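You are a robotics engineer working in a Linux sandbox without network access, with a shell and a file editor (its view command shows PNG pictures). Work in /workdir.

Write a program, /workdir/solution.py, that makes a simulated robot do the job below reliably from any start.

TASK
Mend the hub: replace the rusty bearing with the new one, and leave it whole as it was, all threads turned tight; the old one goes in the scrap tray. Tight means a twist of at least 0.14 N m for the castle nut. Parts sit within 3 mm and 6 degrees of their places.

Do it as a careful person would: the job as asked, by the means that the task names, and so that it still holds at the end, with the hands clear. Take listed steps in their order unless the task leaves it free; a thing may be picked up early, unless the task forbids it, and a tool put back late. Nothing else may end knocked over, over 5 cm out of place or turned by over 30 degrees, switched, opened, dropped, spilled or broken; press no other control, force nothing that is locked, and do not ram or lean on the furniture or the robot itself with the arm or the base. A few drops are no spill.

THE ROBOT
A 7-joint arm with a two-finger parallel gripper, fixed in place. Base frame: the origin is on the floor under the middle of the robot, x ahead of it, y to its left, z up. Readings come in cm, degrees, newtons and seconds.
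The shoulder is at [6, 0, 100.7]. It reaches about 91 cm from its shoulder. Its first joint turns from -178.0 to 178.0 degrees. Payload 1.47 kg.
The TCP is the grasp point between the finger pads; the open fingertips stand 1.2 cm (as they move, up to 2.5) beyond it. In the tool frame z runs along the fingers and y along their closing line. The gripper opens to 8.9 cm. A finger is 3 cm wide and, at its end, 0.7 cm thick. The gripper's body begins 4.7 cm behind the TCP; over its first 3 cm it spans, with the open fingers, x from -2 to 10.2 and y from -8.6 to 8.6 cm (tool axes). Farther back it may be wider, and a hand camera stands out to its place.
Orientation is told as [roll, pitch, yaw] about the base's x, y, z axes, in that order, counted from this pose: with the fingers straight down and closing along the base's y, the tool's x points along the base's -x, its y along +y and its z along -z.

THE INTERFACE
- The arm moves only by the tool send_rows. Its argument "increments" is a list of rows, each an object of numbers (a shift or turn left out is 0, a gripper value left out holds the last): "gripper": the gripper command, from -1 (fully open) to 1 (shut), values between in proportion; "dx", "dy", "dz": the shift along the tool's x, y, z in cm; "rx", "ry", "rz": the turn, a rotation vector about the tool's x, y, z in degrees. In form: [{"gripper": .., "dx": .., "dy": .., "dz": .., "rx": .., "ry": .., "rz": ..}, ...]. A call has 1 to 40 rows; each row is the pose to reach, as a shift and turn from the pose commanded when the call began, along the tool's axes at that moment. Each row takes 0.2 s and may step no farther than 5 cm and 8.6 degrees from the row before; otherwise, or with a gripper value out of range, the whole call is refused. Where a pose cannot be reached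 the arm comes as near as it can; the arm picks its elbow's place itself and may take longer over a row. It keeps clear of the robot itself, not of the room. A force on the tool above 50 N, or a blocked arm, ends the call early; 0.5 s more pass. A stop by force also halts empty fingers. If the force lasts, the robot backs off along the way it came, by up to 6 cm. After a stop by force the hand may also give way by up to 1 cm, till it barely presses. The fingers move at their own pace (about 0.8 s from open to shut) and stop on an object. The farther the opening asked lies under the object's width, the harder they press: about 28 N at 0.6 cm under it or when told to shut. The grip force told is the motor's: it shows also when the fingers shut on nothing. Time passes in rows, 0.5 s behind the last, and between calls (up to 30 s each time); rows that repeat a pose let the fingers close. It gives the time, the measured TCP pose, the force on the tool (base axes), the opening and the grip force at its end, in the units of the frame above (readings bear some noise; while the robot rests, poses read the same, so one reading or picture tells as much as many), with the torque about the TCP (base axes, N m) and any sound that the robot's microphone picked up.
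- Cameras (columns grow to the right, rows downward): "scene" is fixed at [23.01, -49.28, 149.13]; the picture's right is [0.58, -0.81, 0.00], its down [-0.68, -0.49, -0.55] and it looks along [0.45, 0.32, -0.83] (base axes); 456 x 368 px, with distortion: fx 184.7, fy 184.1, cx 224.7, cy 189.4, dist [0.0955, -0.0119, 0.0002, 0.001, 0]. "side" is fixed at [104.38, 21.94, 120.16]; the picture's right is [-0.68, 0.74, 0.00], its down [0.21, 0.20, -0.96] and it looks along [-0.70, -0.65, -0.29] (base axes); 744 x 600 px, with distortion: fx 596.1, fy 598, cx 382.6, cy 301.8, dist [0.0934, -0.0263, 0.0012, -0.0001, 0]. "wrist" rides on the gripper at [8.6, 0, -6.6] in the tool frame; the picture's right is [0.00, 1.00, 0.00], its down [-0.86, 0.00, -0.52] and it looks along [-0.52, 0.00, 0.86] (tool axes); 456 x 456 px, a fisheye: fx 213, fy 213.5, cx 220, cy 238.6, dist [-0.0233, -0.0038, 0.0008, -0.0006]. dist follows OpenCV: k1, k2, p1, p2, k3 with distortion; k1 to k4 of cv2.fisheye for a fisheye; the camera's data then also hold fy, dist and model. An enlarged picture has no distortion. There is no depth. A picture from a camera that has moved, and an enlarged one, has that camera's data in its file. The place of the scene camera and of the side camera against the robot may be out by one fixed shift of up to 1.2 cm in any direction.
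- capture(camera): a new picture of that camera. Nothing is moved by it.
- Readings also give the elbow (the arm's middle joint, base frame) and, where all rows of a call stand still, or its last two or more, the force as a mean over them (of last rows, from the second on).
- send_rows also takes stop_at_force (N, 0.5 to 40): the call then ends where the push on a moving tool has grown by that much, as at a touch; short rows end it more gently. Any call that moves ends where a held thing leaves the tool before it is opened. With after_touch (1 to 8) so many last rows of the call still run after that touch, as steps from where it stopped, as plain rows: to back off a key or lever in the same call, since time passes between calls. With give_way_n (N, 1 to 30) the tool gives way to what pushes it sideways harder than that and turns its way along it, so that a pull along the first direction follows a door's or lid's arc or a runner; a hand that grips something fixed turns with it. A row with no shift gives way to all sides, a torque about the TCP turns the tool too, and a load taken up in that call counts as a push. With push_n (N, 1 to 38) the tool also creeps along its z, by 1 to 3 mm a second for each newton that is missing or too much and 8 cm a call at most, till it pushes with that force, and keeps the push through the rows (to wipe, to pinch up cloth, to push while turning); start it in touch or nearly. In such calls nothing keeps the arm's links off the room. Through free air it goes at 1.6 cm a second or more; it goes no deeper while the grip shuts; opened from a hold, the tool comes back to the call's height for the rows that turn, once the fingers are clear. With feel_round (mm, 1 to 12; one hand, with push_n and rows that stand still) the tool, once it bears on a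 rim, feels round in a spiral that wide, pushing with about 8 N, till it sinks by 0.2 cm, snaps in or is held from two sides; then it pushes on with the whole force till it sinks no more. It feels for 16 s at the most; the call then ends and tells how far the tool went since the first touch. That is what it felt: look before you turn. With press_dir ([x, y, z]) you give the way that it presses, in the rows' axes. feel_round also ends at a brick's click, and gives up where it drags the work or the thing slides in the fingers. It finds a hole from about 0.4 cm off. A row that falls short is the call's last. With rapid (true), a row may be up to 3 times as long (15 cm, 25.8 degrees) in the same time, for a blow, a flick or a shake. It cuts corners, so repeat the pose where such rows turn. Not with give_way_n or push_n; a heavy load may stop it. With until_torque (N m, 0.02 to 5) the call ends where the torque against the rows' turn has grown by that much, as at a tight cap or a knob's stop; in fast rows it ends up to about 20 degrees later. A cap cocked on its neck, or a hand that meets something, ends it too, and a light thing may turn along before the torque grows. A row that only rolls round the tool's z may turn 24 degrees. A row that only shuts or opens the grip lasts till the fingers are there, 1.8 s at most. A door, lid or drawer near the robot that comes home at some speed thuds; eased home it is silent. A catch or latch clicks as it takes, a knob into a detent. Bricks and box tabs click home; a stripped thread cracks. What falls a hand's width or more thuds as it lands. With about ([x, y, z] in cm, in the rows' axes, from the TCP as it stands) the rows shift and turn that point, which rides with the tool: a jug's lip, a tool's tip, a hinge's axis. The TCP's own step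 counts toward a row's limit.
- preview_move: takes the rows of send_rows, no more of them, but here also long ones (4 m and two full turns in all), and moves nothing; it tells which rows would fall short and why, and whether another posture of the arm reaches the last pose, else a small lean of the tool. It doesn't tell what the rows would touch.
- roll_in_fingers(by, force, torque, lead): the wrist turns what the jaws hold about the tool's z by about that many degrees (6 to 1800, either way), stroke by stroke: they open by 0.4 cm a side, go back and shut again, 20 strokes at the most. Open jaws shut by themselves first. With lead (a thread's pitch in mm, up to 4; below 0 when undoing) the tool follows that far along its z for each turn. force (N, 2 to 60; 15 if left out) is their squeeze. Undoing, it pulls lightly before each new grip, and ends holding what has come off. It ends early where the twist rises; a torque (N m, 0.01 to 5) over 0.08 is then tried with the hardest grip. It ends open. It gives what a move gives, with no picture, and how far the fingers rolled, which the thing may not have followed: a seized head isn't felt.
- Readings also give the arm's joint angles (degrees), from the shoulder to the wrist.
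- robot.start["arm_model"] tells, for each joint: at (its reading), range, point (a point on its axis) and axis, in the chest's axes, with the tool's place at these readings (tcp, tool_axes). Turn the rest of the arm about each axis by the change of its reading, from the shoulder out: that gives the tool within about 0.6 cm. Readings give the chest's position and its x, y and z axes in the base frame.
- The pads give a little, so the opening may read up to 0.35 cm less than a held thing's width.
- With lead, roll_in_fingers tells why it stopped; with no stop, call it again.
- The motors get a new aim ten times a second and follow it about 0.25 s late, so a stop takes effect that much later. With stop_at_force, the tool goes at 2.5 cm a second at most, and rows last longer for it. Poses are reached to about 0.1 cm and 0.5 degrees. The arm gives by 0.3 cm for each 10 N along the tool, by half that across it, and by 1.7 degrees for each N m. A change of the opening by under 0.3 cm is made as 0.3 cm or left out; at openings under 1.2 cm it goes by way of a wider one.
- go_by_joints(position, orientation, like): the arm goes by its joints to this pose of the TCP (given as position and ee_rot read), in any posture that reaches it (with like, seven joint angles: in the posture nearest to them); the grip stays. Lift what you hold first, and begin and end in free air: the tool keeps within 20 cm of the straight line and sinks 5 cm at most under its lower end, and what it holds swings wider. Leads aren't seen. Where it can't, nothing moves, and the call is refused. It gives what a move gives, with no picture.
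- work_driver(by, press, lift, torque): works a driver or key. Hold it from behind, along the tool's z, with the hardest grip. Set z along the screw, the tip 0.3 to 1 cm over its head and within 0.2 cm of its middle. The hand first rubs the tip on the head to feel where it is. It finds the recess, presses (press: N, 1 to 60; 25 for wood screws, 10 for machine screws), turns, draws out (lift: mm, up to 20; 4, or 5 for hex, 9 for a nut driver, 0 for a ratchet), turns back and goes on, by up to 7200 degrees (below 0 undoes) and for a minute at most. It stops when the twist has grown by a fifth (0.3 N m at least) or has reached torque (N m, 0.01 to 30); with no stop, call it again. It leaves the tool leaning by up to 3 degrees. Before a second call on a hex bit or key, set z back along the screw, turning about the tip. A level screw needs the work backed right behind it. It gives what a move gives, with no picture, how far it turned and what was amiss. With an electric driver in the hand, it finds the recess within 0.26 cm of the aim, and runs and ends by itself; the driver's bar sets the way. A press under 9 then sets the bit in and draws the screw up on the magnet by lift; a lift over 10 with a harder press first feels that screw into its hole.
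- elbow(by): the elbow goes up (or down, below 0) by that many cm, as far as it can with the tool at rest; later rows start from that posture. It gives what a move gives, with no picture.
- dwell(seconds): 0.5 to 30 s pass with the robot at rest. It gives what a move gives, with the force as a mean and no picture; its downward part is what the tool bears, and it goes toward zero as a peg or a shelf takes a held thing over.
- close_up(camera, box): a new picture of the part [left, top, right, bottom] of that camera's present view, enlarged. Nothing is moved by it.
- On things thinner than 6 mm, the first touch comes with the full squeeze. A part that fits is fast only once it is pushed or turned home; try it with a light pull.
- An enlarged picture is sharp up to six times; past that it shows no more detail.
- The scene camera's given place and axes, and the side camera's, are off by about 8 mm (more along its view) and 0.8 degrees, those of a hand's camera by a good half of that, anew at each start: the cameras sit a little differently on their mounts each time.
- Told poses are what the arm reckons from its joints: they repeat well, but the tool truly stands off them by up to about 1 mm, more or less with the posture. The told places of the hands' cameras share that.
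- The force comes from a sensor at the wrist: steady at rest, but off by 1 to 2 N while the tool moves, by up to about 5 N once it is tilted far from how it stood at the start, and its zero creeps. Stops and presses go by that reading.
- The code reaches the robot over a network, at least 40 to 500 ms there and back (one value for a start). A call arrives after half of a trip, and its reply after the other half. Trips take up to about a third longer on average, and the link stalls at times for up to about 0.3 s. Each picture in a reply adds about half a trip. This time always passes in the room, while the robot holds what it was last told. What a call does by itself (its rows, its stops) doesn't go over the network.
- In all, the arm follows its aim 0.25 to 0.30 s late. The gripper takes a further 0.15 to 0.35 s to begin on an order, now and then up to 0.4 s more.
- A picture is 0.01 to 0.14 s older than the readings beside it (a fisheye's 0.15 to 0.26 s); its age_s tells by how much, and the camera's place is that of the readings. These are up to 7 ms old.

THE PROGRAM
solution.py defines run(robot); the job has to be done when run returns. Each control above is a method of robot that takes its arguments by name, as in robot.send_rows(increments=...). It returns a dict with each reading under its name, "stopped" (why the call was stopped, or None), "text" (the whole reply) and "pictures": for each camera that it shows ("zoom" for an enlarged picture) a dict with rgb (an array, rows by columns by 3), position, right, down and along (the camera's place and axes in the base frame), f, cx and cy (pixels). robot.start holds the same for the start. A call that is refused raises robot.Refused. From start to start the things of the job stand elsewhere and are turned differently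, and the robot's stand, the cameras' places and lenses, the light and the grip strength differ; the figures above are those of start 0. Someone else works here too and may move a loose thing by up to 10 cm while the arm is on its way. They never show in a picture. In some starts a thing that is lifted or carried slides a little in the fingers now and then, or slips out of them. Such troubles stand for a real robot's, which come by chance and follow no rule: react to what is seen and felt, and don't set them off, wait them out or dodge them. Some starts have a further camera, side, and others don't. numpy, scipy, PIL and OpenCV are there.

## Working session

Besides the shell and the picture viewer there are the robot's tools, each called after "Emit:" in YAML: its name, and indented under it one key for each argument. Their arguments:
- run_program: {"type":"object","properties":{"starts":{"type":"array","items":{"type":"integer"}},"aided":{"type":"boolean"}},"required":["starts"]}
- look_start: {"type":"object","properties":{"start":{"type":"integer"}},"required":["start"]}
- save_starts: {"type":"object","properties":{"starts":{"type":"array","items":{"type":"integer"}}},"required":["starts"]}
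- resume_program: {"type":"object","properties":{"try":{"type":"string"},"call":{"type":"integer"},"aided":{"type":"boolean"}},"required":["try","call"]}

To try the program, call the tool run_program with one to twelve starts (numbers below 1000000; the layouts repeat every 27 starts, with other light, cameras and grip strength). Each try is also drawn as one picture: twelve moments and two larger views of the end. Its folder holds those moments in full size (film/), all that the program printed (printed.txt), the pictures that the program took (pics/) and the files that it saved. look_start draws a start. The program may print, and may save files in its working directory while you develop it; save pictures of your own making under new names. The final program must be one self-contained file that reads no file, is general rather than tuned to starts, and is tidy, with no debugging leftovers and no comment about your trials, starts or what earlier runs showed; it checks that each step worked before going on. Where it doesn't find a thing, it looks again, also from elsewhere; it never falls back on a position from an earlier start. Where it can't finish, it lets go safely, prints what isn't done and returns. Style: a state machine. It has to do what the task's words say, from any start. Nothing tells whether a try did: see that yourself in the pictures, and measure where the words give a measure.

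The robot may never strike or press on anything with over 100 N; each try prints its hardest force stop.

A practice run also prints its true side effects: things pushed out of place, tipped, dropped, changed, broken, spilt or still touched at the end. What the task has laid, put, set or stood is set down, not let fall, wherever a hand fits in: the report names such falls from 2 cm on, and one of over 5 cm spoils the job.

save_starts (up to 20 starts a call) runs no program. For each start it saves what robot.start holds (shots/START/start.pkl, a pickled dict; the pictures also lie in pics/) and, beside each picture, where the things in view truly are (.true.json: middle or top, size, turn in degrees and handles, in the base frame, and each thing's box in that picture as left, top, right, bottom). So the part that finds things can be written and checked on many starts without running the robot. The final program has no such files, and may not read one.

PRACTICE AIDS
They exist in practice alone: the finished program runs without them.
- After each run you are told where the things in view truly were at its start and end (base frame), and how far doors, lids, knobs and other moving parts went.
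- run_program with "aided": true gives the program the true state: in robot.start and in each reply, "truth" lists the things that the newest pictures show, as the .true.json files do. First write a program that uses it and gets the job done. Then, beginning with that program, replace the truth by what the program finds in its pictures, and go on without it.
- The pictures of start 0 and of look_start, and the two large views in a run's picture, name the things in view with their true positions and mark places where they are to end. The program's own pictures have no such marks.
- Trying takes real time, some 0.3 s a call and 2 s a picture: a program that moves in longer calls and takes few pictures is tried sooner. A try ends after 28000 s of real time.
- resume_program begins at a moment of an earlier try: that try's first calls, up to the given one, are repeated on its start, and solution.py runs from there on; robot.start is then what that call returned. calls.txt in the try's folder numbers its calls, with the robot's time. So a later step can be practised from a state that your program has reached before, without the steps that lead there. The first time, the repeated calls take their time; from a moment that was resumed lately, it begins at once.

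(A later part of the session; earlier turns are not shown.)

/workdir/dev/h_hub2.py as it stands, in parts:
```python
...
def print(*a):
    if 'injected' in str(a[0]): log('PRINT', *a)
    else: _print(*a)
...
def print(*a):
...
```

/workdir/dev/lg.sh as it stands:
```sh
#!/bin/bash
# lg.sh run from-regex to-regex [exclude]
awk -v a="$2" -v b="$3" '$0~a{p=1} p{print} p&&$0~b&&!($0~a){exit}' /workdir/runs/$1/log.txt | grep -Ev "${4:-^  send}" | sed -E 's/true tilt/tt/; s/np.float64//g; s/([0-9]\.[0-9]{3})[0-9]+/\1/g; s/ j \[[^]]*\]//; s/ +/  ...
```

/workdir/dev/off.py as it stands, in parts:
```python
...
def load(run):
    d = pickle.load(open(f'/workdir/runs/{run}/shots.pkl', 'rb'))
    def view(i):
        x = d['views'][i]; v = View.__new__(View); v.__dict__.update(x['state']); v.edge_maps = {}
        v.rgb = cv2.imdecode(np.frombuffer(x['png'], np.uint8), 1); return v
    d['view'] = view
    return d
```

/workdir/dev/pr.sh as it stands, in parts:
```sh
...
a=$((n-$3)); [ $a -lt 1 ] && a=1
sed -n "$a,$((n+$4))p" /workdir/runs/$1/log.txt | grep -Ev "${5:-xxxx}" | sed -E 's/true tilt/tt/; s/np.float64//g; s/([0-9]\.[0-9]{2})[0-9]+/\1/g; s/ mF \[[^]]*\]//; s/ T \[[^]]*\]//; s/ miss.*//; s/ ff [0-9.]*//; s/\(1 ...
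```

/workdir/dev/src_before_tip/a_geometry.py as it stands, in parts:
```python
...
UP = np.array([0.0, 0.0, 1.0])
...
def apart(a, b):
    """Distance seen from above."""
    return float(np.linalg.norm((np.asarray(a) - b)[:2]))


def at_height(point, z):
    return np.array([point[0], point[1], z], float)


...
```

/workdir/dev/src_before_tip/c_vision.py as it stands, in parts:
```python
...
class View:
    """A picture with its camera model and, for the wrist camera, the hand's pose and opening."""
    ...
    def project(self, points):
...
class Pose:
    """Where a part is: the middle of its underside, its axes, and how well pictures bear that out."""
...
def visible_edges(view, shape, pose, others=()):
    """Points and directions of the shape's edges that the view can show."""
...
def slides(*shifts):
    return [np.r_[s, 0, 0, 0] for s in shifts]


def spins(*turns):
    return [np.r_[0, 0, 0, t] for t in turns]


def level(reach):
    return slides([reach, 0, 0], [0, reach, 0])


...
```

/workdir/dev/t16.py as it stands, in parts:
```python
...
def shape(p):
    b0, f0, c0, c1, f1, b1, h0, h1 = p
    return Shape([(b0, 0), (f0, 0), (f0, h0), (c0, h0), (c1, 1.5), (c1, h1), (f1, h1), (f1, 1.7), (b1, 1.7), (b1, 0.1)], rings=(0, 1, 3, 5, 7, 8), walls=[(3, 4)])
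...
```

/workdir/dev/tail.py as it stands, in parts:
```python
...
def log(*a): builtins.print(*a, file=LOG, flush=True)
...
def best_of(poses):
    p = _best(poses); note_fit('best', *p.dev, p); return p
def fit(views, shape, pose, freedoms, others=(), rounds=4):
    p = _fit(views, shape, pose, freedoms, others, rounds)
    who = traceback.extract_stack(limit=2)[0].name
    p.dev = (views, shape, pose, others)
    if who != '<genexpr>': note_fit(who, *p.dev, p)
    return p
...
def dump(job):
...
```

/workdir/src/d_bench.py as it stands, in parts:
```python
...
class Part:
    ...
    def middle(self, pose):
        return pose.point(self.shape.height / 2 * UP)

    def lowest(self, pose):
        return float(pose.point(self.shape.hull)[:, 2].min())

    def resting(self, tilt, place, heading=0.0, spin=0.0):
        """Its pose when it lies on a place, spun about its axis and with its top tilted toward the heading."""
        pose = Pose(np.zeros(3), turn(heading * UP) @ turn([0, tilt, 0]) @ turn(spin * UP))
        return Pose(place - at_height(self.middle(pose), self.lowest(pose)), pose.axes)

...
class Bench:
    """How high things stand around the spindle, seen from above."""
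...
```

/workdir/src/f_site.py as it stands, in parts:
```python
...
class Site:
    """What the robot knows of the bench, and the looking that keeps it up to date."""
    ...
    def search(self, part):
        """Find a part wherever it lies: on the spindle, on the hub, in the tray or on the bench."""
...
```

```bash
cd /workdir; W=210 dev/lg.sh 063_start132 TRUTH "ZZZ" "^  (send|go_b).* (1|2|3|4|5|6|7|8|9|[12][0-9])  t:" | grep -vE "preview|go_home|^ go_b" | sed -E 's/ mF \[[^]]*\]//; s/ miss.*//; s/ ff [0-9.]*//' | head -90
```

```text
TRUTH {'name': 'rusty bearing', 'centre': [41.1, -45.5, 76.2], 'size': [4.6, 4.6, 1.6], 'yaw': -80.0, 'tilt': 97, 'foot_top_z': [73.7, 78.6]} {'name': 'scrap tray', 'centre': [35.0, -53.3, 75.5], 'size': [13.0,
STATE scrap_old_bearing t 502.2
 > search rusty bearing t 502.2
 > examine rusty bearing [ 41.17 -45.46 74.41] t 502.2
 fit best brg s 0.071 [ 41.39 -45.59 74.3 ] moved [ 0.22 -0.13 -0.11] tilt 0 yaw 2 err [ 0.29 -0.09 -1.1 ] tt 97 yaw -80.0 #5
 fit best brg s 0.111 [ 41.07 -46.29 75.79] moved [-0.1 -0.49 0.42] tilt 25 yaw 94 err [-0.05 -0.45 0.32] tt 97 yaw -80.0 #5
 fit best brg s 0.164 [ 41.17 -47.11 76.88] moved [-0.62 -1.88 0.61] tilt 55 yaw -157 err [-0.53 -1.87 1.14] tt 97 yaw -80.0 #5
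 fit best brg s 0.210 [ 41.18 -46.11 75.81] moved [-0.39 0.05 -0.87] tilt 90 yaw 115 err [-0.26 0.12 -0.39] tt 97 yaw -80.0 #5
 fit best brg s 0.171 [ 40.69 -44.34 76.66] moved [-0.36 0.43 -0.32] tilt 120 yaw 110 err [-0.17 0.5 0.06] tt 97 yaw -80.0 #5
 fit best brg s 0.112 [ 41.2 -45.63 76.6 ] moved [-0.31 -0.17 -0.06] tilt 155 yaw 8 err [-0.24 -0.18 -0.32] tt 97 yaw -80.0 #5
 fit best brg s 0.080 [ 41.07 -45.77 75.46] moved [-0.1 -0.31 -0.55] tilt 180 yaw -169 err [-0.03 -0.27 -1.54] tt 97 yaw -80.0 #5
 fit examine brg s 0.088 [ 41.35 -45.8 74.35] moved [-0.04 -0.21 0.05] tilt 14 yaw 1 err [ 0.26 -0.11 -1.07] tt 97 yaw -80.0 #5
 fit examine brg s 0.180 [ 41.41 -46.37 76.4 ] moved [ 0.34 -0.08 0.61] tilt 42 yaw 107 err [ 0.19 -0.35 0.79] tt 97 yaw -80.0 #5
 fit examine brg s 0.192 [ 41.34 -47.22 76.95] moved [ 0.18 -0.11 0.07] tilt 60 yaw -163 err [-0.39 -2. 1.14] tt 97 yaw -80.0 #5
 fit examine brg s 0.267 [ 41.04 -46.15 75.39] moved [-0.14 -0.05 -0.41] tilt 91 yaw -145 err [-0.42 0.06 -0.82] tt 97 yaw -80.0 #5
 fit examine brg s 0.179 [ 40.72 -44.5 76.64] moved [ 0.03 -0.15 -0.01] tilt 111 yaw 112 err [-0.11 0.3 0.16] tt 97 yaw -80.0 #5
 fit examine brg s 0.125 [ 41.19 -45.62 76.6 ] moved [-0.01 0.02 -0. ] tilt 157 yaw 8 err [-0.21 -0.2 -0.34] tt 97 yaw -80.0 #5
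 fit examine brg s 0.091 [ 40.99 -45.7 75.33] moved [-0.09 0.06 -0.13] tilt 175 yaw -169 err [-0.05 -0.23 -1.67] tt 97 yaw -80.0 #5
 fit examine brg s 0.088 [ 41.35 -45.79 74.35] moved [-0. 0. 0.] tilt 14 yaw 1 err [ 0.26 -0.11 -1.07] tt 97 yaw -80.0 #5
 fit examine brg s 0.180 [ 41.41 -46.37 76.4 ] moved [0. 0. 0.] tilt 42 yaw 107 err [ 0.19 -0.35 0.79] tt 97 yaw -80.0 #5
 fit examine brg s 0.182 [ 41.35 -47.22 76.96] moved [ 0. -0. 0.01] tilt 60 yaw -163 err [-0.39 -2. 1.15] tt 97 yaw -80.0 #5
 fit examine brg s 0.267 [ 41.04 -46.15 75.39] moved [0. 0. 0.] tilt 91 yaw -145 err [-0.42 0.06 -0.82] tt 97 yaw -80.0 #5
 fit examine brg s 0.184 [ 40.73 -44.48 76.61] moved [ 0. 0.02 -0.04] tilt 111 yaw 110 err [-0.11 0.32 0.12] tt 97 yaw -80.0 #5
 fit examine brg s 0.126 [ 41.19 -45.62 76.6 ] moved [-0. -0. 0.] tilt 157 yaw 8 err [-0.21 -0.2 -0.34] tt 97 yaw -80.0 #5
 fit examine brg s 0.091 [ 40.98 -45.71 75.32] moved [-0.01 -0. -0.01] tilt 175 yaw -169 err [-0.06 -0.23 -1.67] tt 97 yaw -80.0 #5
 fit best brg s 0.267 [ 41.04 -46.15 75.39] moved [0. 0. 0.] tilt 91 yaw -145 err [-0.42 0.06 -0.82] tt 97 yaw -80.0 #5
 < examine True
 > see_tray [1] t 522.6
 < see_tray True
 tray [ 35.17 -53.21 74.01] 26.565 {'name': 'scrap', 'top': [35.0, -53.3, 74.4], 'size': [12.4, 10.4], 'yaw': -155.0}
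 > pick rusty bearing 0.0 t 522.6
 > straddle rusty bearing 0.0 t 522.6
 > choose_way rusty bearing 0.0 t 522.6
 < choose_way Way(heading=387.116, tilt=0, spare=1.6)
 send 20 7 t: 531.6 p [41.63,-45.04,82.89] r [0.2,-0.2,-152.9] F [0.3,-0.1,-0.2] T [0.03,0.04,0.0] w 3.28
 fit fit_turned brg s 0.197 [ 41.08 -46.32 75.39] moved [ 0.04 -0.17 0. ] tilt 91 yaw -142 err [-0.41 -0.13 -0.82] tt 97 yaw -80.0 #8
 > search rusty bearing t 532.9
 > examine rusty bearing [ 41.17 -45.96 74.01] t 532.9
 fit best brg s 0.075 [ 41.39 -45.47 74.25] moved [0.22 0.49 0.24] tilt 0 yaw 3 err [ 0.29 0.03 -1.15] tt 97 yaw -80.0 #9
 fit best brg s 0.123 [ 41.03 -46.25 75.4 ] moved [-0.14 0.05 0.43] tilt 25 yaw 99 err [-0.12 -0.41 -0.08] tt 97 yaw -80.0 #9
 fit best brg s 0.152 [ 41.22 -46.65 76.51] moved [-0.45 -1.11 0.64] tilt 55 yaw -139 err [-0.37 -1.58 0.77] tt 97 yaw -80.0 #9
 fit best brg s 0.276 [ 41.09 -46.14 75.45] moved [-0.48 0.51 -0.83] tilt 90 yaw 116 err [-0.36 0.07 -0.75] tt 97 yaw -80.0 #9
 fit best brg s 0.193 [ 40.69 -44.31 76.69] moved [-0.36 0.97 0.11] tilt 120 yaw 109 err [-0.18 0.54 0.09] tt 97 yaw -80.0 #9
 fit best brg s 0.122 [ 41.04 -45.26 76.77] moved [-0.13 0.36 0.5 ] tilt 155 yaw 94 err [-0.04 -0.1 -0.16] tt 97 yaw -80.0 #9
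 fit best brg s 0.087 [ 41.12 -45.72 75.54] moved [-0.05 0.24 -0.07] tilt 180 yaw 179 err [ 0.02 -0.22 -1.46] tt 97 yaw -80.0 #9
 fit examine brg s 0.096 [ 41.11 -45.73 74.15] moved [-0.28 -0.26 -0.1 ] tilt 9 yaw 6 err [ 0.03 -0.1 -1.26] tt 97 yaw -80.0 #9
 fit examine brg s 0.129 [ 41.06 -46.26 75.44] moved [ 0.02 -0.01 0.04] tilt 25 yaw 97 err [-0.12 -0.43 -0.04] tt 97 yaw -80.0 #9
 fit examine brg s 0.198 [ 41.3 -47.05 76.96] moved [ 0.08 -0.4 0.45] tilt 61 yaw -127 err [-0.44 -1.83 1.16] tt 97 yaw -80.0 #9
 fit examine brg s 0.280 [ 41.08 -46.15 75.44] moved [-0.01 -0.01 -0.01] tilt 90 yaw 13 err [-0.37 0.07 -0.77] tt 97 yaw -80.0 #9
 fit examine brg s 0.180 [ 40.74 -44.44 76.61] moved [ 0.05 -0.13 -0.08] tilt 112 yaw 109 err [-0.1 0.36 0.11] tt 97 yaw -80.0 #9
 fit examine brg s 0.131 [ 41.31 -45.38 77.12] moved [ 0.28 -0.13 0.35] tilt 152 yaw 95 err [ 0.17 -0.25 0.21] tt 97 yaw -80.0 #9
 fit examine brg s 0.117 [ 40.91 -45.88 75.5 ] moved [-0.21 -0.15 -0.04] tilt 165 yaw 180 err [-0.39 -0.43 -1.47] tt 97 yaw -80.0 #9
 fit examine brg s 0.096 [ 41.11 -45.73 74.15] moved [0. 0. 0.] tilt 9 yaw 6 err [ 0.03 -0.1 -1.26] tt 97 yaw -80.0 #9
 fit examine brg s 0.129 [ 41.06 -46.26 75.44] moved [0. 0. 0.] tilt 25 yaw 97 err [-0.11 -0.43 -0.04] tt 97 yaw -80.0 #9
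 fit examine brg s 0.179 [ 41.3 -47.05 76.96] moved [ 0. 0. -0.] tilt 61 yaw -127 err [-0.44 -1.83 1.15] tt 97 yaw -80.0 #9
 fit examine brg s 0.280 [ 41.08 -46.15 75.44] moved [-0. -0. -0.] tilt 90 yaw 13 err [-0.37 0.07 -0.77] tt 97 yaw -80.0 #9
 fit examine brg s 0.180 [ 40.74 -44.44 76.6 ] moved [-0. 0. -0.] tilt 112 yaw 109 err [-0.1 0.37 0.11] tt 97 yaw -80.0 #9
 fit examine brg s 0.131 [ 41.32 -45.38 77.12] moved [0. 0. 0.] tilt 152 yaw 95 err [ 0.17 -0.25 0.21] tt 97 yaw -80.0 #9
 fit examine brg s 0.117 [ 40.91 -45.88 75.5 ] moved [-0. -0. 0.] tilt 165 yaw 180 err [-0.4 -0.43 -1.47] tt 97 yaw -80.0 #9
 fit best brg s 0.280 [ 41.08 -46.15 75.44] moved [-0. -0. -0.] tilt 90 yaw 13 err [-0.37 0.07 -0.77] tt 97 yaw -80.0 #9
 < examine True
 > choose_way rusty bearing 0.0 t 546.3
 < choose_way Way(heading=386.192, tilt=0, spare=1.6)
 send 20 7 t: 556.4 p [41.69,-45.0,82.95] r [0.0,-0.1,-153.8] F [0.1,-0.6,-0.3] T [0.1,0.02,-0.01] w 3.28
 fit fit_turned brg s 0.253 [ 41.3 -46.52 75.44] moved [ 0.22 -0.37 0. ] tilt 90 yaw 13 err [-0.16 -0.3 -0.77] tt 97 yaw -80.0 #11
 send 14 4 t: 563.9 p [41.87,-45.35,76.79] r [0.0,-0.1,-153.3] F [0.3,-0.3,-0.5] T [0.07,0.05,0.0] w 3.28
 send 8 3 t: 565.7 p [41.88,-45.43,76.48] r [0.0,-0.1,-153.3] F [0.2,-0.5,0.1] T [0.08,0.04,0.0] w 3.28 stopped in row 6: TOUCH 
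PRINT Trouble with laying the rusty bearing in the scrap tray: the fingers were stopped above the rusty bearing
STATE recover the fingers were stopped above the rusty bearing t 565.7
 > let_go t 565.7
STATE scrap_old_bearing t 577.6
 > see_tray [1] t 582.5
 < see_tray True
 tray [ 35.12 -53.18 74.01] 24.775 {'name': 'scrap', 'top': [35.0, -53.3, 74.4], 'size': [12.4, 10.4], 'yaw': -155.0}
 > pick rusty bearing 0.0 t 582.5
 > straddle rusty bearing 0.0 t 582.5
 > choose_way rusty bearing 0.0 t 582.5
 < choose_way Way(heading=386.369, tilt=25, spare=1.6)
 send 19 7 t: 591.3 p [41.61,-45.48,83.27] r [0.1,24.8,-153.5] F [0.3,-0.6,-0.3] T [0.09,0.01,0.03] w 3.16
 fit fit_turned brg s 0.237 [ 41.34 -46.16 75.44] moved [0.04 0.36 0. ] tilt 90 yaw 12 err [-0.09 0.07 -0.77] tt 97 yaw -80.0 #13
 send 14 4 t: 601.9 p [41.7,-45.13,77.21] r [-0.2,25.2,-155.1] F [0.3,-0.6,-0.4] T [0.09,0.02,0.03] w 3.16
 send 8 3 t: 603.5 p [41.72,-45.17,76.89] r [-0.2,25.2,-155.1] F [0.1,0.0,0.1] T [0.04,0.01,0.01] w 3.16 stopped in row 5: TOUCH 
PRINT Trouble with laying the rusty bearing in the scrap tray: the fingers were stopped above the rusty bearing
STATE recover the fingers were stopped above the rusty bearing t 603.5
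 > let_go t 603.5
STATE scrap_old_bearing t 615.5
 > see_tray [1] t 620.4
 < see_tray True
 tray [ 35.08 -53.14 74.01] 23.962 {'name': 'scrap', 'top': [35.0, -53.3, 74.4], 'size': [12.4, 10.4], 'yaw': -155.0}
 > pick rusty bearing 0.0 t 620.4
```

```bash
cd /workdir; cat dev/show.py; python dev/show.py 063_start132 5-14; cat dev/off.py | head -60; ls dev/t1[0-6].py; head -30 dev/t12.py
```

```text
import sys,pickle,cv2,numpy as np
# show.py run list-of-numbers|a-b|map
d=pickle.load(open(f'/workdir/runs/{sys.argv[1]}/shots.pkl','rb'))
ims=[]
for a in sys.argv[2:]:
    if a=='map':
        h=d['heights']; ims.append(cv2.resize(cv2.applyColorMap(np.clip(h[::-1,::-1]*18+(h[::-1,::-1]>0)*20,0,255).astype(np.uint8),cv2.COLORMAP_TURBO),(300,300),interpolation=cv2.INTER_NEAREST)); continue
    r=range(int(a.split('-')[0]),int(a.split('-')[-1])+1)
    ims+=[cv2.resize(cv2.imdecode(np.frombuffer(d['ims'][i],np.uint8),1),(300,300)) for i in r if i<len(d['ims'])]
n=min(5,len(ims))
while len(ims)%n: ims.append(np.zeros_like(ims[0]))
cv2.imwrite('/workdir/pics/s.png',np.vstack([np.hstack(ims[i:i+n]) for i in range(0,len(ims),n)]))
import pickle, sys, glob
for f in sorted(glob.glob('/workdir/src/*.py')): exec(open(f).read())
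SH = dict(cap=CAP, nut=NUT, hub=HUB, brg=BEARING, washer=WASHER, lock=LOCK_WASHER, outer=OUTER_BEARING, spindle=SPINDLE)
TN = dict(cap=['dust cap'], nut=['castle nut'], hub=['flanged hub body'], brg=['rusty bearing', 'new bearing'], washer=['spindle washer'], lock=['toothed lock washer'], outer=['outer bearing'])
np.set_printoptions(precision=2, suppress=True, linewidth=200)
def load(run):
    d = pickle.load(open(f'/workdir/runs/{run}/shots.pkl', 'rb'))
    def view(i):
        x = d['views'][i]; v = View.__new__(View); v.__dict__.update(x['state']); v.edge_maps = {}
        v.rgb = cv2.imdecode(np.frombuffer(x['png'], np.uint8), 1); return v
    d['view'] = view
    return d
dev/t10.py
dev/t11.py
dev/t12.py
dev/t13.py
dev/t14.py
dev/t15.py
dev/t16.py
import sys,glob,os,re; sys.path.insert(0,'/workdir/dev')
from off import *
for r in sorted(glob.glob('/workdir/runs/03[0134]_*')):
    r=os.path.basename(r); d=load(r); V=d['views']
    L=open(f'/workdir/runs/{r}/log.txt').read().split('\n')
    true=next((np.array(v['truth']['flanged hub body']['centre']) for v in V if 'flanged hub body' in v['truth']),None)
    for k,l in enumerate(L):
        if l.startswith('   foot'): foot=np.array([float(x) for x in re.search(r'\[(.*?)\]',l)[1].split()])
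        if not (l.startswith(' > descend') and '(49.0' in l): continue
        end=next((x for x in L[k:] if x.startswith(' < descend') or 'PRINT' in x))
        n=L[k:].index(end); ids=sorted({int(m[1]) for m in (re.match(r' +fit check_grasp brg.*#(\d+)',x) for x in L[k:k+n]) if m})
        out=[]
        for i in ids[:2]:
            v=d['view'](i); _,o,ax,s=max(V[i]['fits'],key=lambda f:f[3]); b=Pose(o,ax)
            e=(b.point(0.8*UP)-V[i]['truth']['new bearing']['centre'])[:2]
            p=fit([v],SPINDLE,Pose(foot),level(0.4),[(BEARING,b)])
            out.append('s %.2f %s'%(p.score,p.origin[:2]-true[:2]-e))
            if i==ids[0]: out.insert(0,'was %s'%(foot[:2]-true[:2]-e))
        print(r,end[:16],' | '.join(out))
```

View /workdir/pics/s.png

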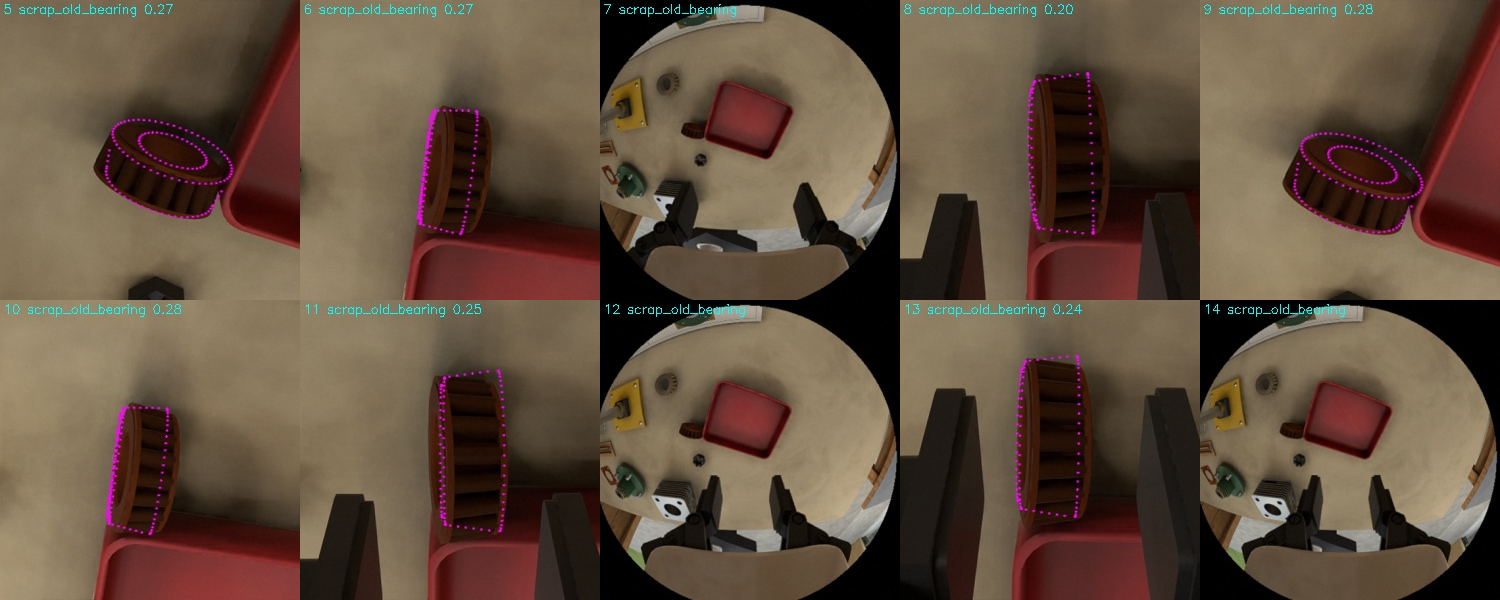

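```bash
cd /workdir; cat > dev/ex_collect.py <<'E'
import sys,glob,os,re; sys.path.insert(0,'/workdir/dev')
from off import *
NAME = {'dust cap':'cap','castle nut':'nut','hub':'hub','rusty bearing':'brg','new bearing':'brg','spindle washer':'washer','toothed washer':'lock','outer bearing':'outer'}
TRUE = {'hub':'flanged hub body','toothed washer':'toothed lock washer'}
cases=[]
for f in sorted(glob.glob('/workdir/runs/0[3-9]*/log.txt')):
    r=f.split('/')[-2]
    L=open(f).read().split('\n')
    if not any(l.startswith(' > examine') for l in L) or not os.path.exists(f'/workdir/runs/{r}/shots.pkl'): continue
    d=load(r)
    if 'views' not in d or 'foot' not in d: continue
    seen=[]
    for k,l in enumerate(L):
        m=re.match(r' > examine ([a-z ]+) \[(.*?)\]',l)
        if not m: continue
        name=m[1]; place=np.array([float(x) for x in m[2].split()])
        blk=[]
        for x in L[k+1:]:
            if x.startswith(' < examine') or 'PRINT' in x: break
            blk.append(x)
        else: continue
        ids=sorted({int(m[1]) for m in (re.search(r'#(\d+)$',x) for x in blk) if m})
        if len(ids)!=1 or ids[0]+1>=len(d['views']): continue
        i=ids[0]; V=d['views']
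        if not V[i+1]['fits']: continue
        t=V[i+1]['truth'].get(TRUE.get(name,name))
        if not t: continue
        c=np.array(t['centre']); present=apart(c,place)<2.5
        key=(name,tuple(c),present)
        if sum(s==key for s in seen)>=1: continue
        seen.append(key)
        cases.append(dict(run=r,name=name,place=place,i=i,views=[{k:V[j][k] for k in('png','state')} for j in(i,i+1)],truth=t,all=V[i+1]['truth'],present=present,foot=d['foot'],bench_rgb=d['bench_rgb'],ok='True' in x))
pickle.dump(cases,open('/workdir/dev/ex.pkl','wb'))
import collections
print(len(cases), collections.Counter((c['name'],c['present'],'flat' if c['truth']['tilt']<10 else 'inv' if c['truth']['tilt']>170 else 'tilted') for c in cases))
E
time python dev/ex_collect.py
```

```text
447 Counter({('new bearing', True, 'flat'): 95, ('hub', True, 'tilted'): 77, ('hub', False, 'tilted'): 43, ('hub', True, 'inv'): 25, ('new bearing', False, 'flat'): 21, ('hub', False, 'inv'): 21, ('castle nut', True, 'flat'): 14, ('hub', False, 'flat'): 13, ('dust cap', True, 'flat'): 11, ('hub', True, 'flat'): 10, ('outer bearing', True, 'inv'): 10, ('outer bearing', True, 'tilted'): 10, ('spindle washer', True, 'flat'): 10, ('outer bearing', True, 'flat'): 9, ('toothed washer', True, 'flat'): 9, ('toothed washer', True, 'inv'): 8, ('outer bearing', False, 'flat'): 7, ('castle nut', False, 'flat'): 6, ('dust cap', False, 'flat'): 5, ('rusty bearing', True, 'flat'): 4, ('castle nut', True, 'tilted'): 4, ('rusty bearing', True, 'tilted'): 4, ('new bearing', True, 'tilted'): 3, ('dust cap', True, 'tilted'): 3, ('spindle washer', True, 'inv'): 3, ('spindle washer', False, 'tilted'): 3, ('castle nut', True, 'inv'): 2, ('dust cap', False, 'inv'): 2, ('outer bearing', False, 'inv'): 2, ('rusty bearing', False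, 'flat'): 1, ('rusty bearing', False, 'inv'): 1, ('new bearing', False, 'tilted'): 1, ('castle nut', False, 'tilted'): 1, ('rusty bearing', False, 'tilted'): 1, ('castle nut', False, 'inv'): 1, ('dust cap', True, 'inv'): 1, ('spindle washer', True, 'tilted'): 1, ('outer bearing', False, 'tilted'): 1, ('new bearing', False, 'inv'): 1, ('new bearing', True, 'inv'): 1, ('toothed washer', False, 'tilted'): 1, ('toothed washer', False, 'flat'): 1})
real	0m2.819s
user	0m1.906s
sys	0m0.797s
```

```bash
cd /workdir; cat > dev/ex_lib.py <<'E'
import sys,time; sys.path.insert(0,'/workdir/dev')
from off import *
CASES=pickle.load(open('/workdir/dev/ex.pkl','rb'))
def mk(x):
    v=View.__new__(View); v.__dict__.update(x['state']); v.edge_maps={}; v.rgb=cv2.imdecode(np.frombuffer(x['png'],np.uint8),1); return v
def site_for(c):
    s=Site(None); s.bench=Bench(np.array(c['foot'])); s.bench_rgb=c['bench_rgb']; s.heading=0
    part=next(p for p in s.parts if p.name==c['name'])
    return s,part,[mk(x) for x in c['views']]
def draw(views,part,pose,tag):
    out=[]
    for v in views:
        s=250/v.rgb.shape[0]; im=cv2.resize(v.rgb,None,fx=s,fy=s,interpolation=cv2.INTER_AREA)
        for u,w in (v.project(visible_edges(v,part.shape,pose)[0])+.5)*s-.5: cv2.circle(im,(int(u*16),int(w*16)),8,(255,0,255),-1,cv2.LINE_AA,4)
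        cv2.putText(im,tag,(3,13),0,0.42,(0,255,255),1); out.append(im)
    return out
def sheet(ims,n=6):
    while len(ims)%n: ims.append(np.zeros_like(ims[0]))
    cv2.imwrite('/workdir/pics/s.png',np.vstack([np.hstack(ims[i:i+n]) for i in range(0,len(ims),n)])[:,:,::-1])
E
cat > dev/ex1.py <<'E'
from ex_lib import *
def old(part,views,place,others):
    rough=[]
    for tilt in part.lies:
        step = 20 if 45 < tilt < 135 else 45
        headings = range(0, 360, step) if tilt % 180 else range(0, int(part.period) or 1, 15)
        freedoms = level(1.5) + slides(0.5 * UP) + spins(8 * UP)
        spun = {0, part.period / 2} if tilt % 180 else {0}
        poses = (part.resting(tilt, place, heading, spin) for heading in headings for spin in spun)
        rough.append(best_of(fit(views, part.shape, pose, freedoms, others) for pose in poses))
    for reach in (0.5, 0.2):
        freedoms = level(reach) + slides(reach * UP) + spins(*(25 * reach * np.eye(3)))
        rough = [fit(views, part.shape, pose, freedoms, others) for pose in rough]
    return best_of(rough)
ims=[]
for k,c in enumerate(CASES):
    if not c['present'] or c['name']=='hub' or c['truth']['tilt']<10 or c['truth']['tilt']>170: continue
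    s,part,views=site_for(c); t0=time.time()
    p=old(part,views,c['place'],[]); dt=time.time()-t0
    tc=np.array(c['truth']['centre']); tt=c['truth']['tilt']
    st=[]
    for h in range(0,360,15):
        q=part.resting(tt,tc,h); q=Pose(q.origin+tc-part.middle(q),q.axes); st.append(fit(views,part.shape,q,level(0.25)+slides(.2*UP)+spins(8*UP)))
    q=best_of(st)
    for r in (.2,.1): q=fit(views,part.shape,q,level(r)+slides(r*UP)+spins(*(25*r*np.eye(3))))
    print(k,c['run'],c['name'],'tt',tt,'| s %.2f tilt %.0f'%(p.score,p.tilt),part.middle(p)-tc,'| best %.2f tilt %.0f'%(q.score,q.tilt),part.middle(q)-tc,'%.1fs'%dt)
    if 'bearing' in c['name'] and 'outer' not in c['name']: ims+=draw(views,part,q,'%d %.2f'%(k,q.score))
sheet(ims)
E
cd dev; time python ex1.py
```

```text
13 030_start7 new bearing tt 31 | s 0.50 tilt 30 [-0.02 -0.11 -0.05] | best 0.50 tilt 30 [-0.02 -0.12 -0.05] 2.3s
20 030_start8 castle nut tt 90 | s 0.38 tilt 90 [-0.05  0.04 -0.01] | best 0.38 tilt 90 [-0.05  0.04 -0.01] 4.0s
32 031_start34 castle nut tt 114 | s 0.45 tilt 114 [-0.06  0.04 -0.07] | best 0.33 tilt 114 [-0.1   0.07 -0.15] 4.0s
36 031_start41 rusty bearing tt 27 | s 0.44 tilt 27 [ 0.11 -0.03  0.13] | best 0.44 tilt 27 [ 0.11 -0.03  0.13] 2.4s
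37 031_start41 rusty bearing tt 30 | s 0.43 tilt 30 [ 0.14 -0.05  0.1 ] | best 0.43 tilt 29 [ 0.15 -0.05  0.11] 2.2s
46 031_start53 castle nut tt 90 | s 0.36 tilt 90 [ 0.   -0.    0.07] | best 0.37 tilt 90 [-0.   -0.    0.06] 3.8s
49 031_start53 rusty bearing tt 11 | s 0.48 tilt 10 [-0.04 -0.01  0.04] | best 0.48 tilt 10 [-0.04 -0.01  0.04] 2.2s
57 031_start6 castle nut tt 90 | s 0.36 tilt 90 [-0.08 -0.04  0.08] | best 0.36 tilt 90 [-0.08 -0.04  0.08] 3.8s
59 031_start6 dust cap tt 168 | s 0.54 tilt 167 [-0.04  0.02  0.04] | best 0.55 tilt 167 [-0.04  0.02  0.04] 2.6s
62 031_start6 dust cap tt 90 | s 0.33 tilt 89 [-0.01 -0.02  0.12] | best 0.33 tilt 89 [-0.01 -0.01  0.13] 2.7s
96 035_start0 outer bearing tt 83 | s 0.53 tilt 83 [ 0.06 -0.03 -0.08] | best 0.53 tilt 83 [ 0.06 -0.03 -0.08] 2.6s
109 035_start21 spindle washer tt 90 | s 0.09 tilt 24 [ 0.82  1.68 -1.  ] | best 0.47 tilt 90 [ 0.08  0.09 -0.18] 0.3s
115 035_start24 outer bearing tt 83 | s 0.51 tilt 83 [-0.04 -0.05  0.09] | best 0.51 tilt 83 [-0.04 -0.04  0.09] 2.5s
116 035_start24 outer bearing tt 84 | s 0.45 tilt 83 [-0.06  0.05 -0.05] | best 0.45 tilt 83 [-0.06  0.05 -0.04] 2.7s
131 038_start14 new bearing tt 97 | s 0.46 tilt 98 [-0.07 -0.07 -0.16] | best 0.46 tilt 96 [-0.09 -0.1  -0.18] 2.5s
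132 038_start14 new bearing tt 97 | s 0.44 tilt 98 [-0.06 -0.07 -0.3 ] | best 0.44 tilt 98 [-0.06 -0.07 -0.3 ] 2.4s
195 040_start3 outer bearing tt 83 | s 0.56 tilt 83 [-0.07 -0.11 -0.05] | best 0.54 tilt 83 [-0.06 -0.11 -0.05] 2.6s
197 040_start3 outer bearing tt 83 | s 0.50 tilt 83 [-0.11 -0.14 -0.07] | best 0.50 tilt 83 [-0.11 -0.14 -0.07] 2.5s
200 040_start3 outer bearing tt 84 | s 0.52 tilt 84 [-0.05 -0.1  -0.08] | best 0.52 tilt 84 [-0.05 -0.1  -0.08] 2.5s
202 040_start3 outer bearing tt 84 | s 0.49 tilt 84 [-0.07 -0.15 -0.01] | best 0.49 tilt 84 [-0.07 -0.15 -0.01] 2.6s
206 040_start3 outer bearing tt 84 | s 0.57 tilt 84 [-0.14 -0.14 -0.08] | best 0.56 tilt 84 [-0.14 -0.14 -0.08] 2.5s
305 052_start20 dust cap tt 90 | s 0.32 tilt 91 [ 0.07  0.17 -0.19] | best 0.31 tilt 90 [ 0.07  0.17 -0.2 ] 2.6s
407 058_start18 outer bearing tt 84 | s 0.45 tilt 83 [ 0.07 -0.09  0.01] | best 0.45 tilt 83 [ 0.07 -0.09  0.01] 2.4s
423 058_start22 outer bearing tt 83 | s 0.57 tilt 83 [-0.05 -0.07  0.05] | best 0.57 tilt 83 [-0.06 -0.06  0.04] 2.4s
446 063_start132 rusty bearing tt 97 | s 0.26 tilt 90 [-0.39  0.04 -0.74] | best 0.40 tilt 97 [-0.01 -0.07 -0.07] 2.2s
real	1m22.357s
user	2m41.463s
sys	0m0.238s
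```

View /workdir/pics/s.png

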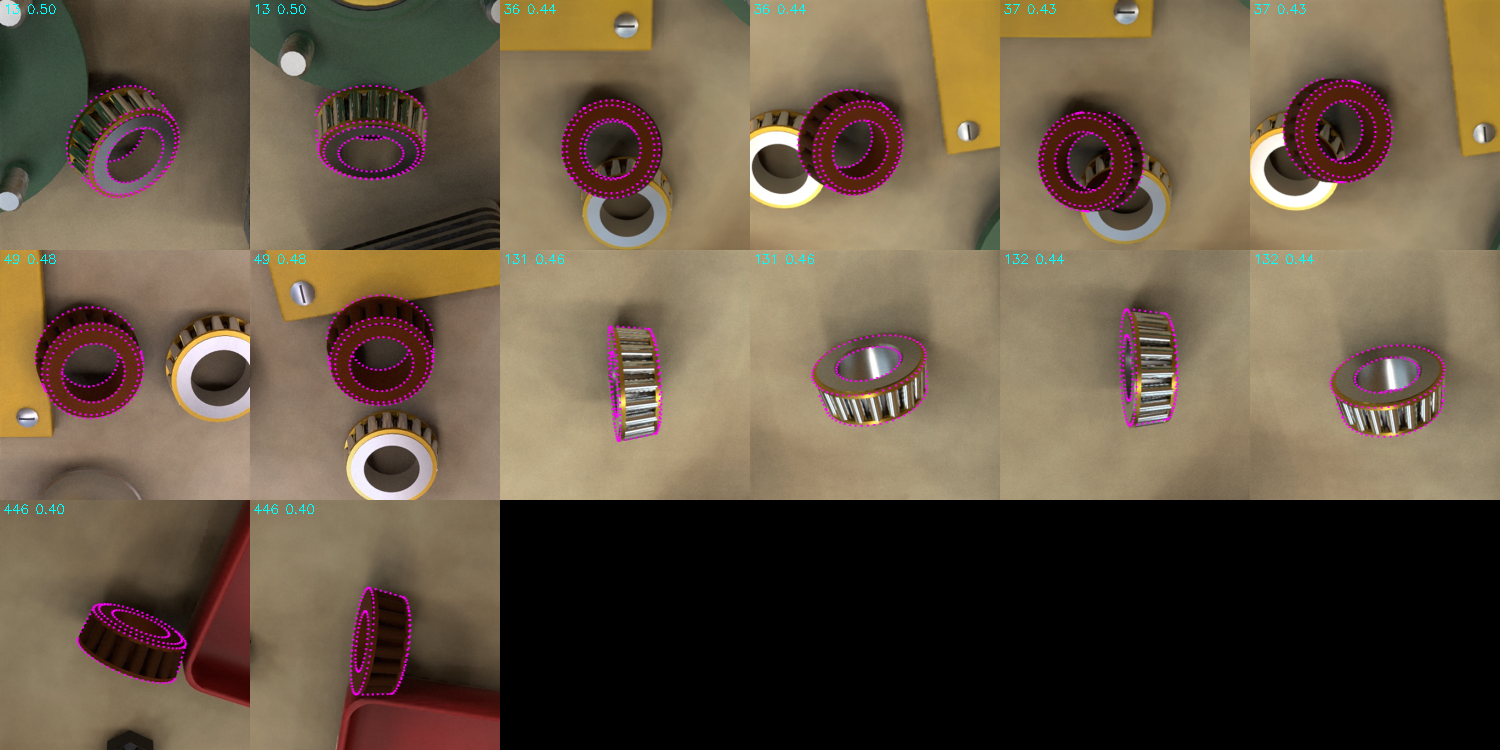

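```bash
cd /workdir; cat > dev/ex2.py <<'E'
import os; os.environ['OMP_NUM_THREADS']='1'; os.environ['OPENBLAS_NUM_THREADS']='1'
from ex_lib import *
cv2.setNumThreads(1)
def old(part,views,place,others,floor):
    rough=[]
    for tilt in part.lies:
        step = 20 if 45 < tilt < 135 else 45
        headings = range(0, 360, step) if tilt % 180 else range(0, int(part.period) or 1, 15)
        freedoms = level(1.5) + slides(0.5 * UP) + spins(8 * UP)
        spun = {0, part.period / 2} if tilt % 180 else {0}
        poses = (part.resting(tilt, place, heading, spin) for heading in headings for spin in spun)
        rough.append(best_of(fit(views, part.shape, pose, freedoms, others) for pose in poses))
    for reach in (0.5, 0.2):
        freedoms = level(reach) + slides(reach * UP) + spins(*(25 * reach * np.eye(3)))
        rough = [fit(views, part.shape, pose, freedoms, others) for pose in rough]
    return best_of(rough)
def new(part,views,place,others,floor):
    found = []
    for reach, rise in ((1.5, 0.5), (0.7, 0.3)):
        freedoms = level(reach) + slides(rise * UP) + spins(8 * UP)
        poses = []
        for tilt in part.lies:
            step = 20 if 45 < tilt < 135 else 45
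            headings = range(0, 360, step) if tilt % 180 else range(0, int(part.period) or 1, 15)
            spun = {0, part.period / 2} if tilt % 180 else {0}
            fits = [fit(views, part.shape, part.resting(tilt, place, heading, spin), freedoms, others) for heading in headings for spin in spun]
            poses += sorted(fits, key=lambda p: -p.score)[:2]
        for reach in (0.5, 0.2):
            freedoms = level(reach) + slides(reach * UP) + spins(*(25 * reach * np.eye(3)))
            poses = [fit(views, part.shape, pose, freedoms, others) for pose in poses]
        found += poses
        best = max(found, key=lambda p: p.score - 0.2 * max(floor - 0.3 - part.lowest(p), 0))
        place = at_height(part.middle(best), max(part.lowest(best), floor))
    return best
def job(a):
    k,j=a; c=CASES[k]; s,part,views=site_for(c); rng=np.random.default_rng(100*k+j)
    tc=np.array(c['truth']['centre']); tt=c['truth']['tilt']
    place=at_height(tc+rng.uniform(-1.4,1.4,3),c['place'][2])
    out=[]
    for f in (old,new):
        t0=time.time(); p=f(part,views,place,[],s.bench.z)
        out.append((np.linalg.norm(part.middle(p)-tc)<0.45 and abs(p.tilt-tt)<8, p.score, time.time()-t0))
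    return k,out
if __name__=='__main__':
    import multiprocessing as mp
    ks=[k for k,c in enumerate(CASES) if c['present'] and c['name'] not in('hub','spindle washer','toothed washer') and 10<=c['truth']['tilt']]
    R=collections.defaultdict(list)
    with mp.Pool(2) as P:
        for k,out in P.imap_unordered(job,[(k,j) for k in ks for j in range(6 if k==446 else 2)]): R[k].append(out)
    for k in ks:
        a=np.array(R[k],float)
        if a[...,0].min()<1: print(k,CASES[k]['name'],CASES[k]['truth']['tilt'],'old',a[:,0,0],a[:,0,1],'new',a[:,1,0],a[:,1,1])
    a=np.vstack([np.array(v,float) for v in R.values()]); print(len(a),a.mean(0))
E
cd dev; time python ex2.py
```

```text
37 rusty bearing 30 old [1. 0.] [0.43 0.46] new [1. 0.] [0.43 0.47]
305 dust cap 90 old [0. 1.] [0.33 0.31] new [0. 1.] [0.33 0.32]
446 rusty bearing 97 old [1. 0. 0. 1. 0. 1.] [0.4  0.28 0.28 0.4  0.26 0.4 ] new [1. 1. 0. 1. 1. 1.] [0.4  0.4  0.29 0.4  0.4  0.4 ]
80 [[0.94 0.5  2.56]
 [0.96 0.5  5.39]]
real	5m21.867s
user	10m28.026s
sys	0m0.571s
```

```bash
cd /workdir/dev; cat > ex3.py <<'E'
from ex2 import *
def job(a):
    k,j=a; c=CASES[k]; s,part,views=site_for(c); rng=np.random.default_rng(100*k+j)
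    part.lies=(0,25,50,68,83,97,114,135,158,180)
    tc=np.array(c['truth']['centre']); tt=c['truth']['tilt']
    place=at_height(tc+rng.uniform(-1.4,1.4,3),c['place'][2])
    out=[]
    for f in (old,new):
        t0=time.time(); p=f(part,views,place,[],s.bench.z)
        out.append((np.linalg.norm(part.middle(p)-tc)<0.45 and abs(p.tilt-tt)<8, p.score, time.time()-t0))
    return k,out
if __name__=='__main__':
    import multiprocessing as mp
    ks=[446,305,62,20,46,57,32,131,96]
    R=collections.defaultdict(list)
    with mp.Pool(2) as P:
        for k,out in P.imap_unordered(job,[(k,j) for k in ks for j in range(16 if k==446 else 4)]): R[k].append(out)
    for k in ks:
        a=np.array(R[k],float)
        if a[...,0].min()<1: print(k,CASES[k]['name'],CASES[k]['truth']['tilt'],'old',a[:,0,0],a[:,0,1],'new',a[:,1,0],a[:,1,1])
    a=np.vstack([np.array(v,float) for v in R.values()]); print(len(a),a.mean(0))
E
time python ex3.py
```

```text
305 dust cap 90 old [0. 0. 0. 0.] [0.33 0.32 0.32 0.33] new [0. 0. 0. 0.] [0.33 0.33 0.33 0.33]
48 [[0.92 0.4  4.65]
 [0.92 0.4  9.88]]
real	5m50.161s
user	11m29.382s
sys	0m0.526s
```

```bash
cd /workdir/dev; cat > ex4.py <<'E'
from ex2 import *
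ims=[]
for k in (305,62):
  for lies in ((0,25,50,68,83,90,97,114,135,158,180),):
    c=CASES[k]; s,part,views=site_for(c); part.lies=lies
    for j in range(3):
        rng=np.random.default_rng(100*k+j); tc=np.array(c['truth']['centre'])
        place=at_height(tc+rng.uniform(-1.4,1.4,3),c['place'][2])
        p=old(part,views,place,[],0); print(k,c['truth'],'%.2f tilt %.0f'%(p.score,p.tilt),part.middle(p)-tc,p.axes[:,2]); ims+=draw(views,part,p,'%d %.2f'%(k,p.score))
sheet(ims)
E
python ex4.py
```

```text
305 {'name': 'dust cap', 'centre': [70.8, -7.4, 76.7], 'size': [5.5, 5.3, 4.4], 'yaw': -87.0, 'tilt': 90, 'foot_top_z': [73.1, 80.3]} 0.33 tilt 91 [ 0.03  0.15 -0.48] [ 1.    0.05 -0.02]
305 {'name': 'dust cap', 'centre': [70.8, -7.4, 76.7], 'size': [5.5, 5.3, 4.4], 'yaw': -87.0, 'tilt': 90, 'foot_top_z': [73.1, 80.3]} 0.32 tilt 91 [ 0.03  0.16 -0.48] [ 1.    0.05 -0.02]
305 {'name': 'dust cap', 'centre': [70.8, -7.4, 76.7], 'size': [5.5, 5.3, 4.4], 'yaw': -87.0, 'tilt': 90, 'foot_top_z': [73.1, 80.3]} 0.32 tilt 90 [ 0.09  0.17 -0.43] [1.   0.06 0.  ]
62 {'name': 'dust cap', 'centre': [67.9, 16.2, 76.7], 'size': [5.5, 5.3, 4.4], 'yaw': 150.0, 'tilt': 90, 'foot_top_z': [72.9, 80.6]} 0.33 tilt 89 [-0.01 -0.03  0.1 ] [0.5  0.87 0.02]
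62 {'name': 'dust cap', 'centre': [67.9, 16.2, 76.7], 'size': [5.5, 5.3, 4.4], 'yaw': 150.0, 'tilt': 90, 'foot_top_z': [72.9, 80.6]} 0.33 tilt 89 [-0.   -0.01  0.13] [0.5  0.87 0.02]
62 {'name': 'dust cap', 'centre': [67.9, 16.2, 76.7], 'size': [5.5, 5.3, 4.4], 'yaw': 150.0, 'tilt': 90, 'foot_top_z': [72.9, 80.6]} 0.33 tilt 89 [-0.01 -0.02  0.13] [0.5  0.87 0.01]
```

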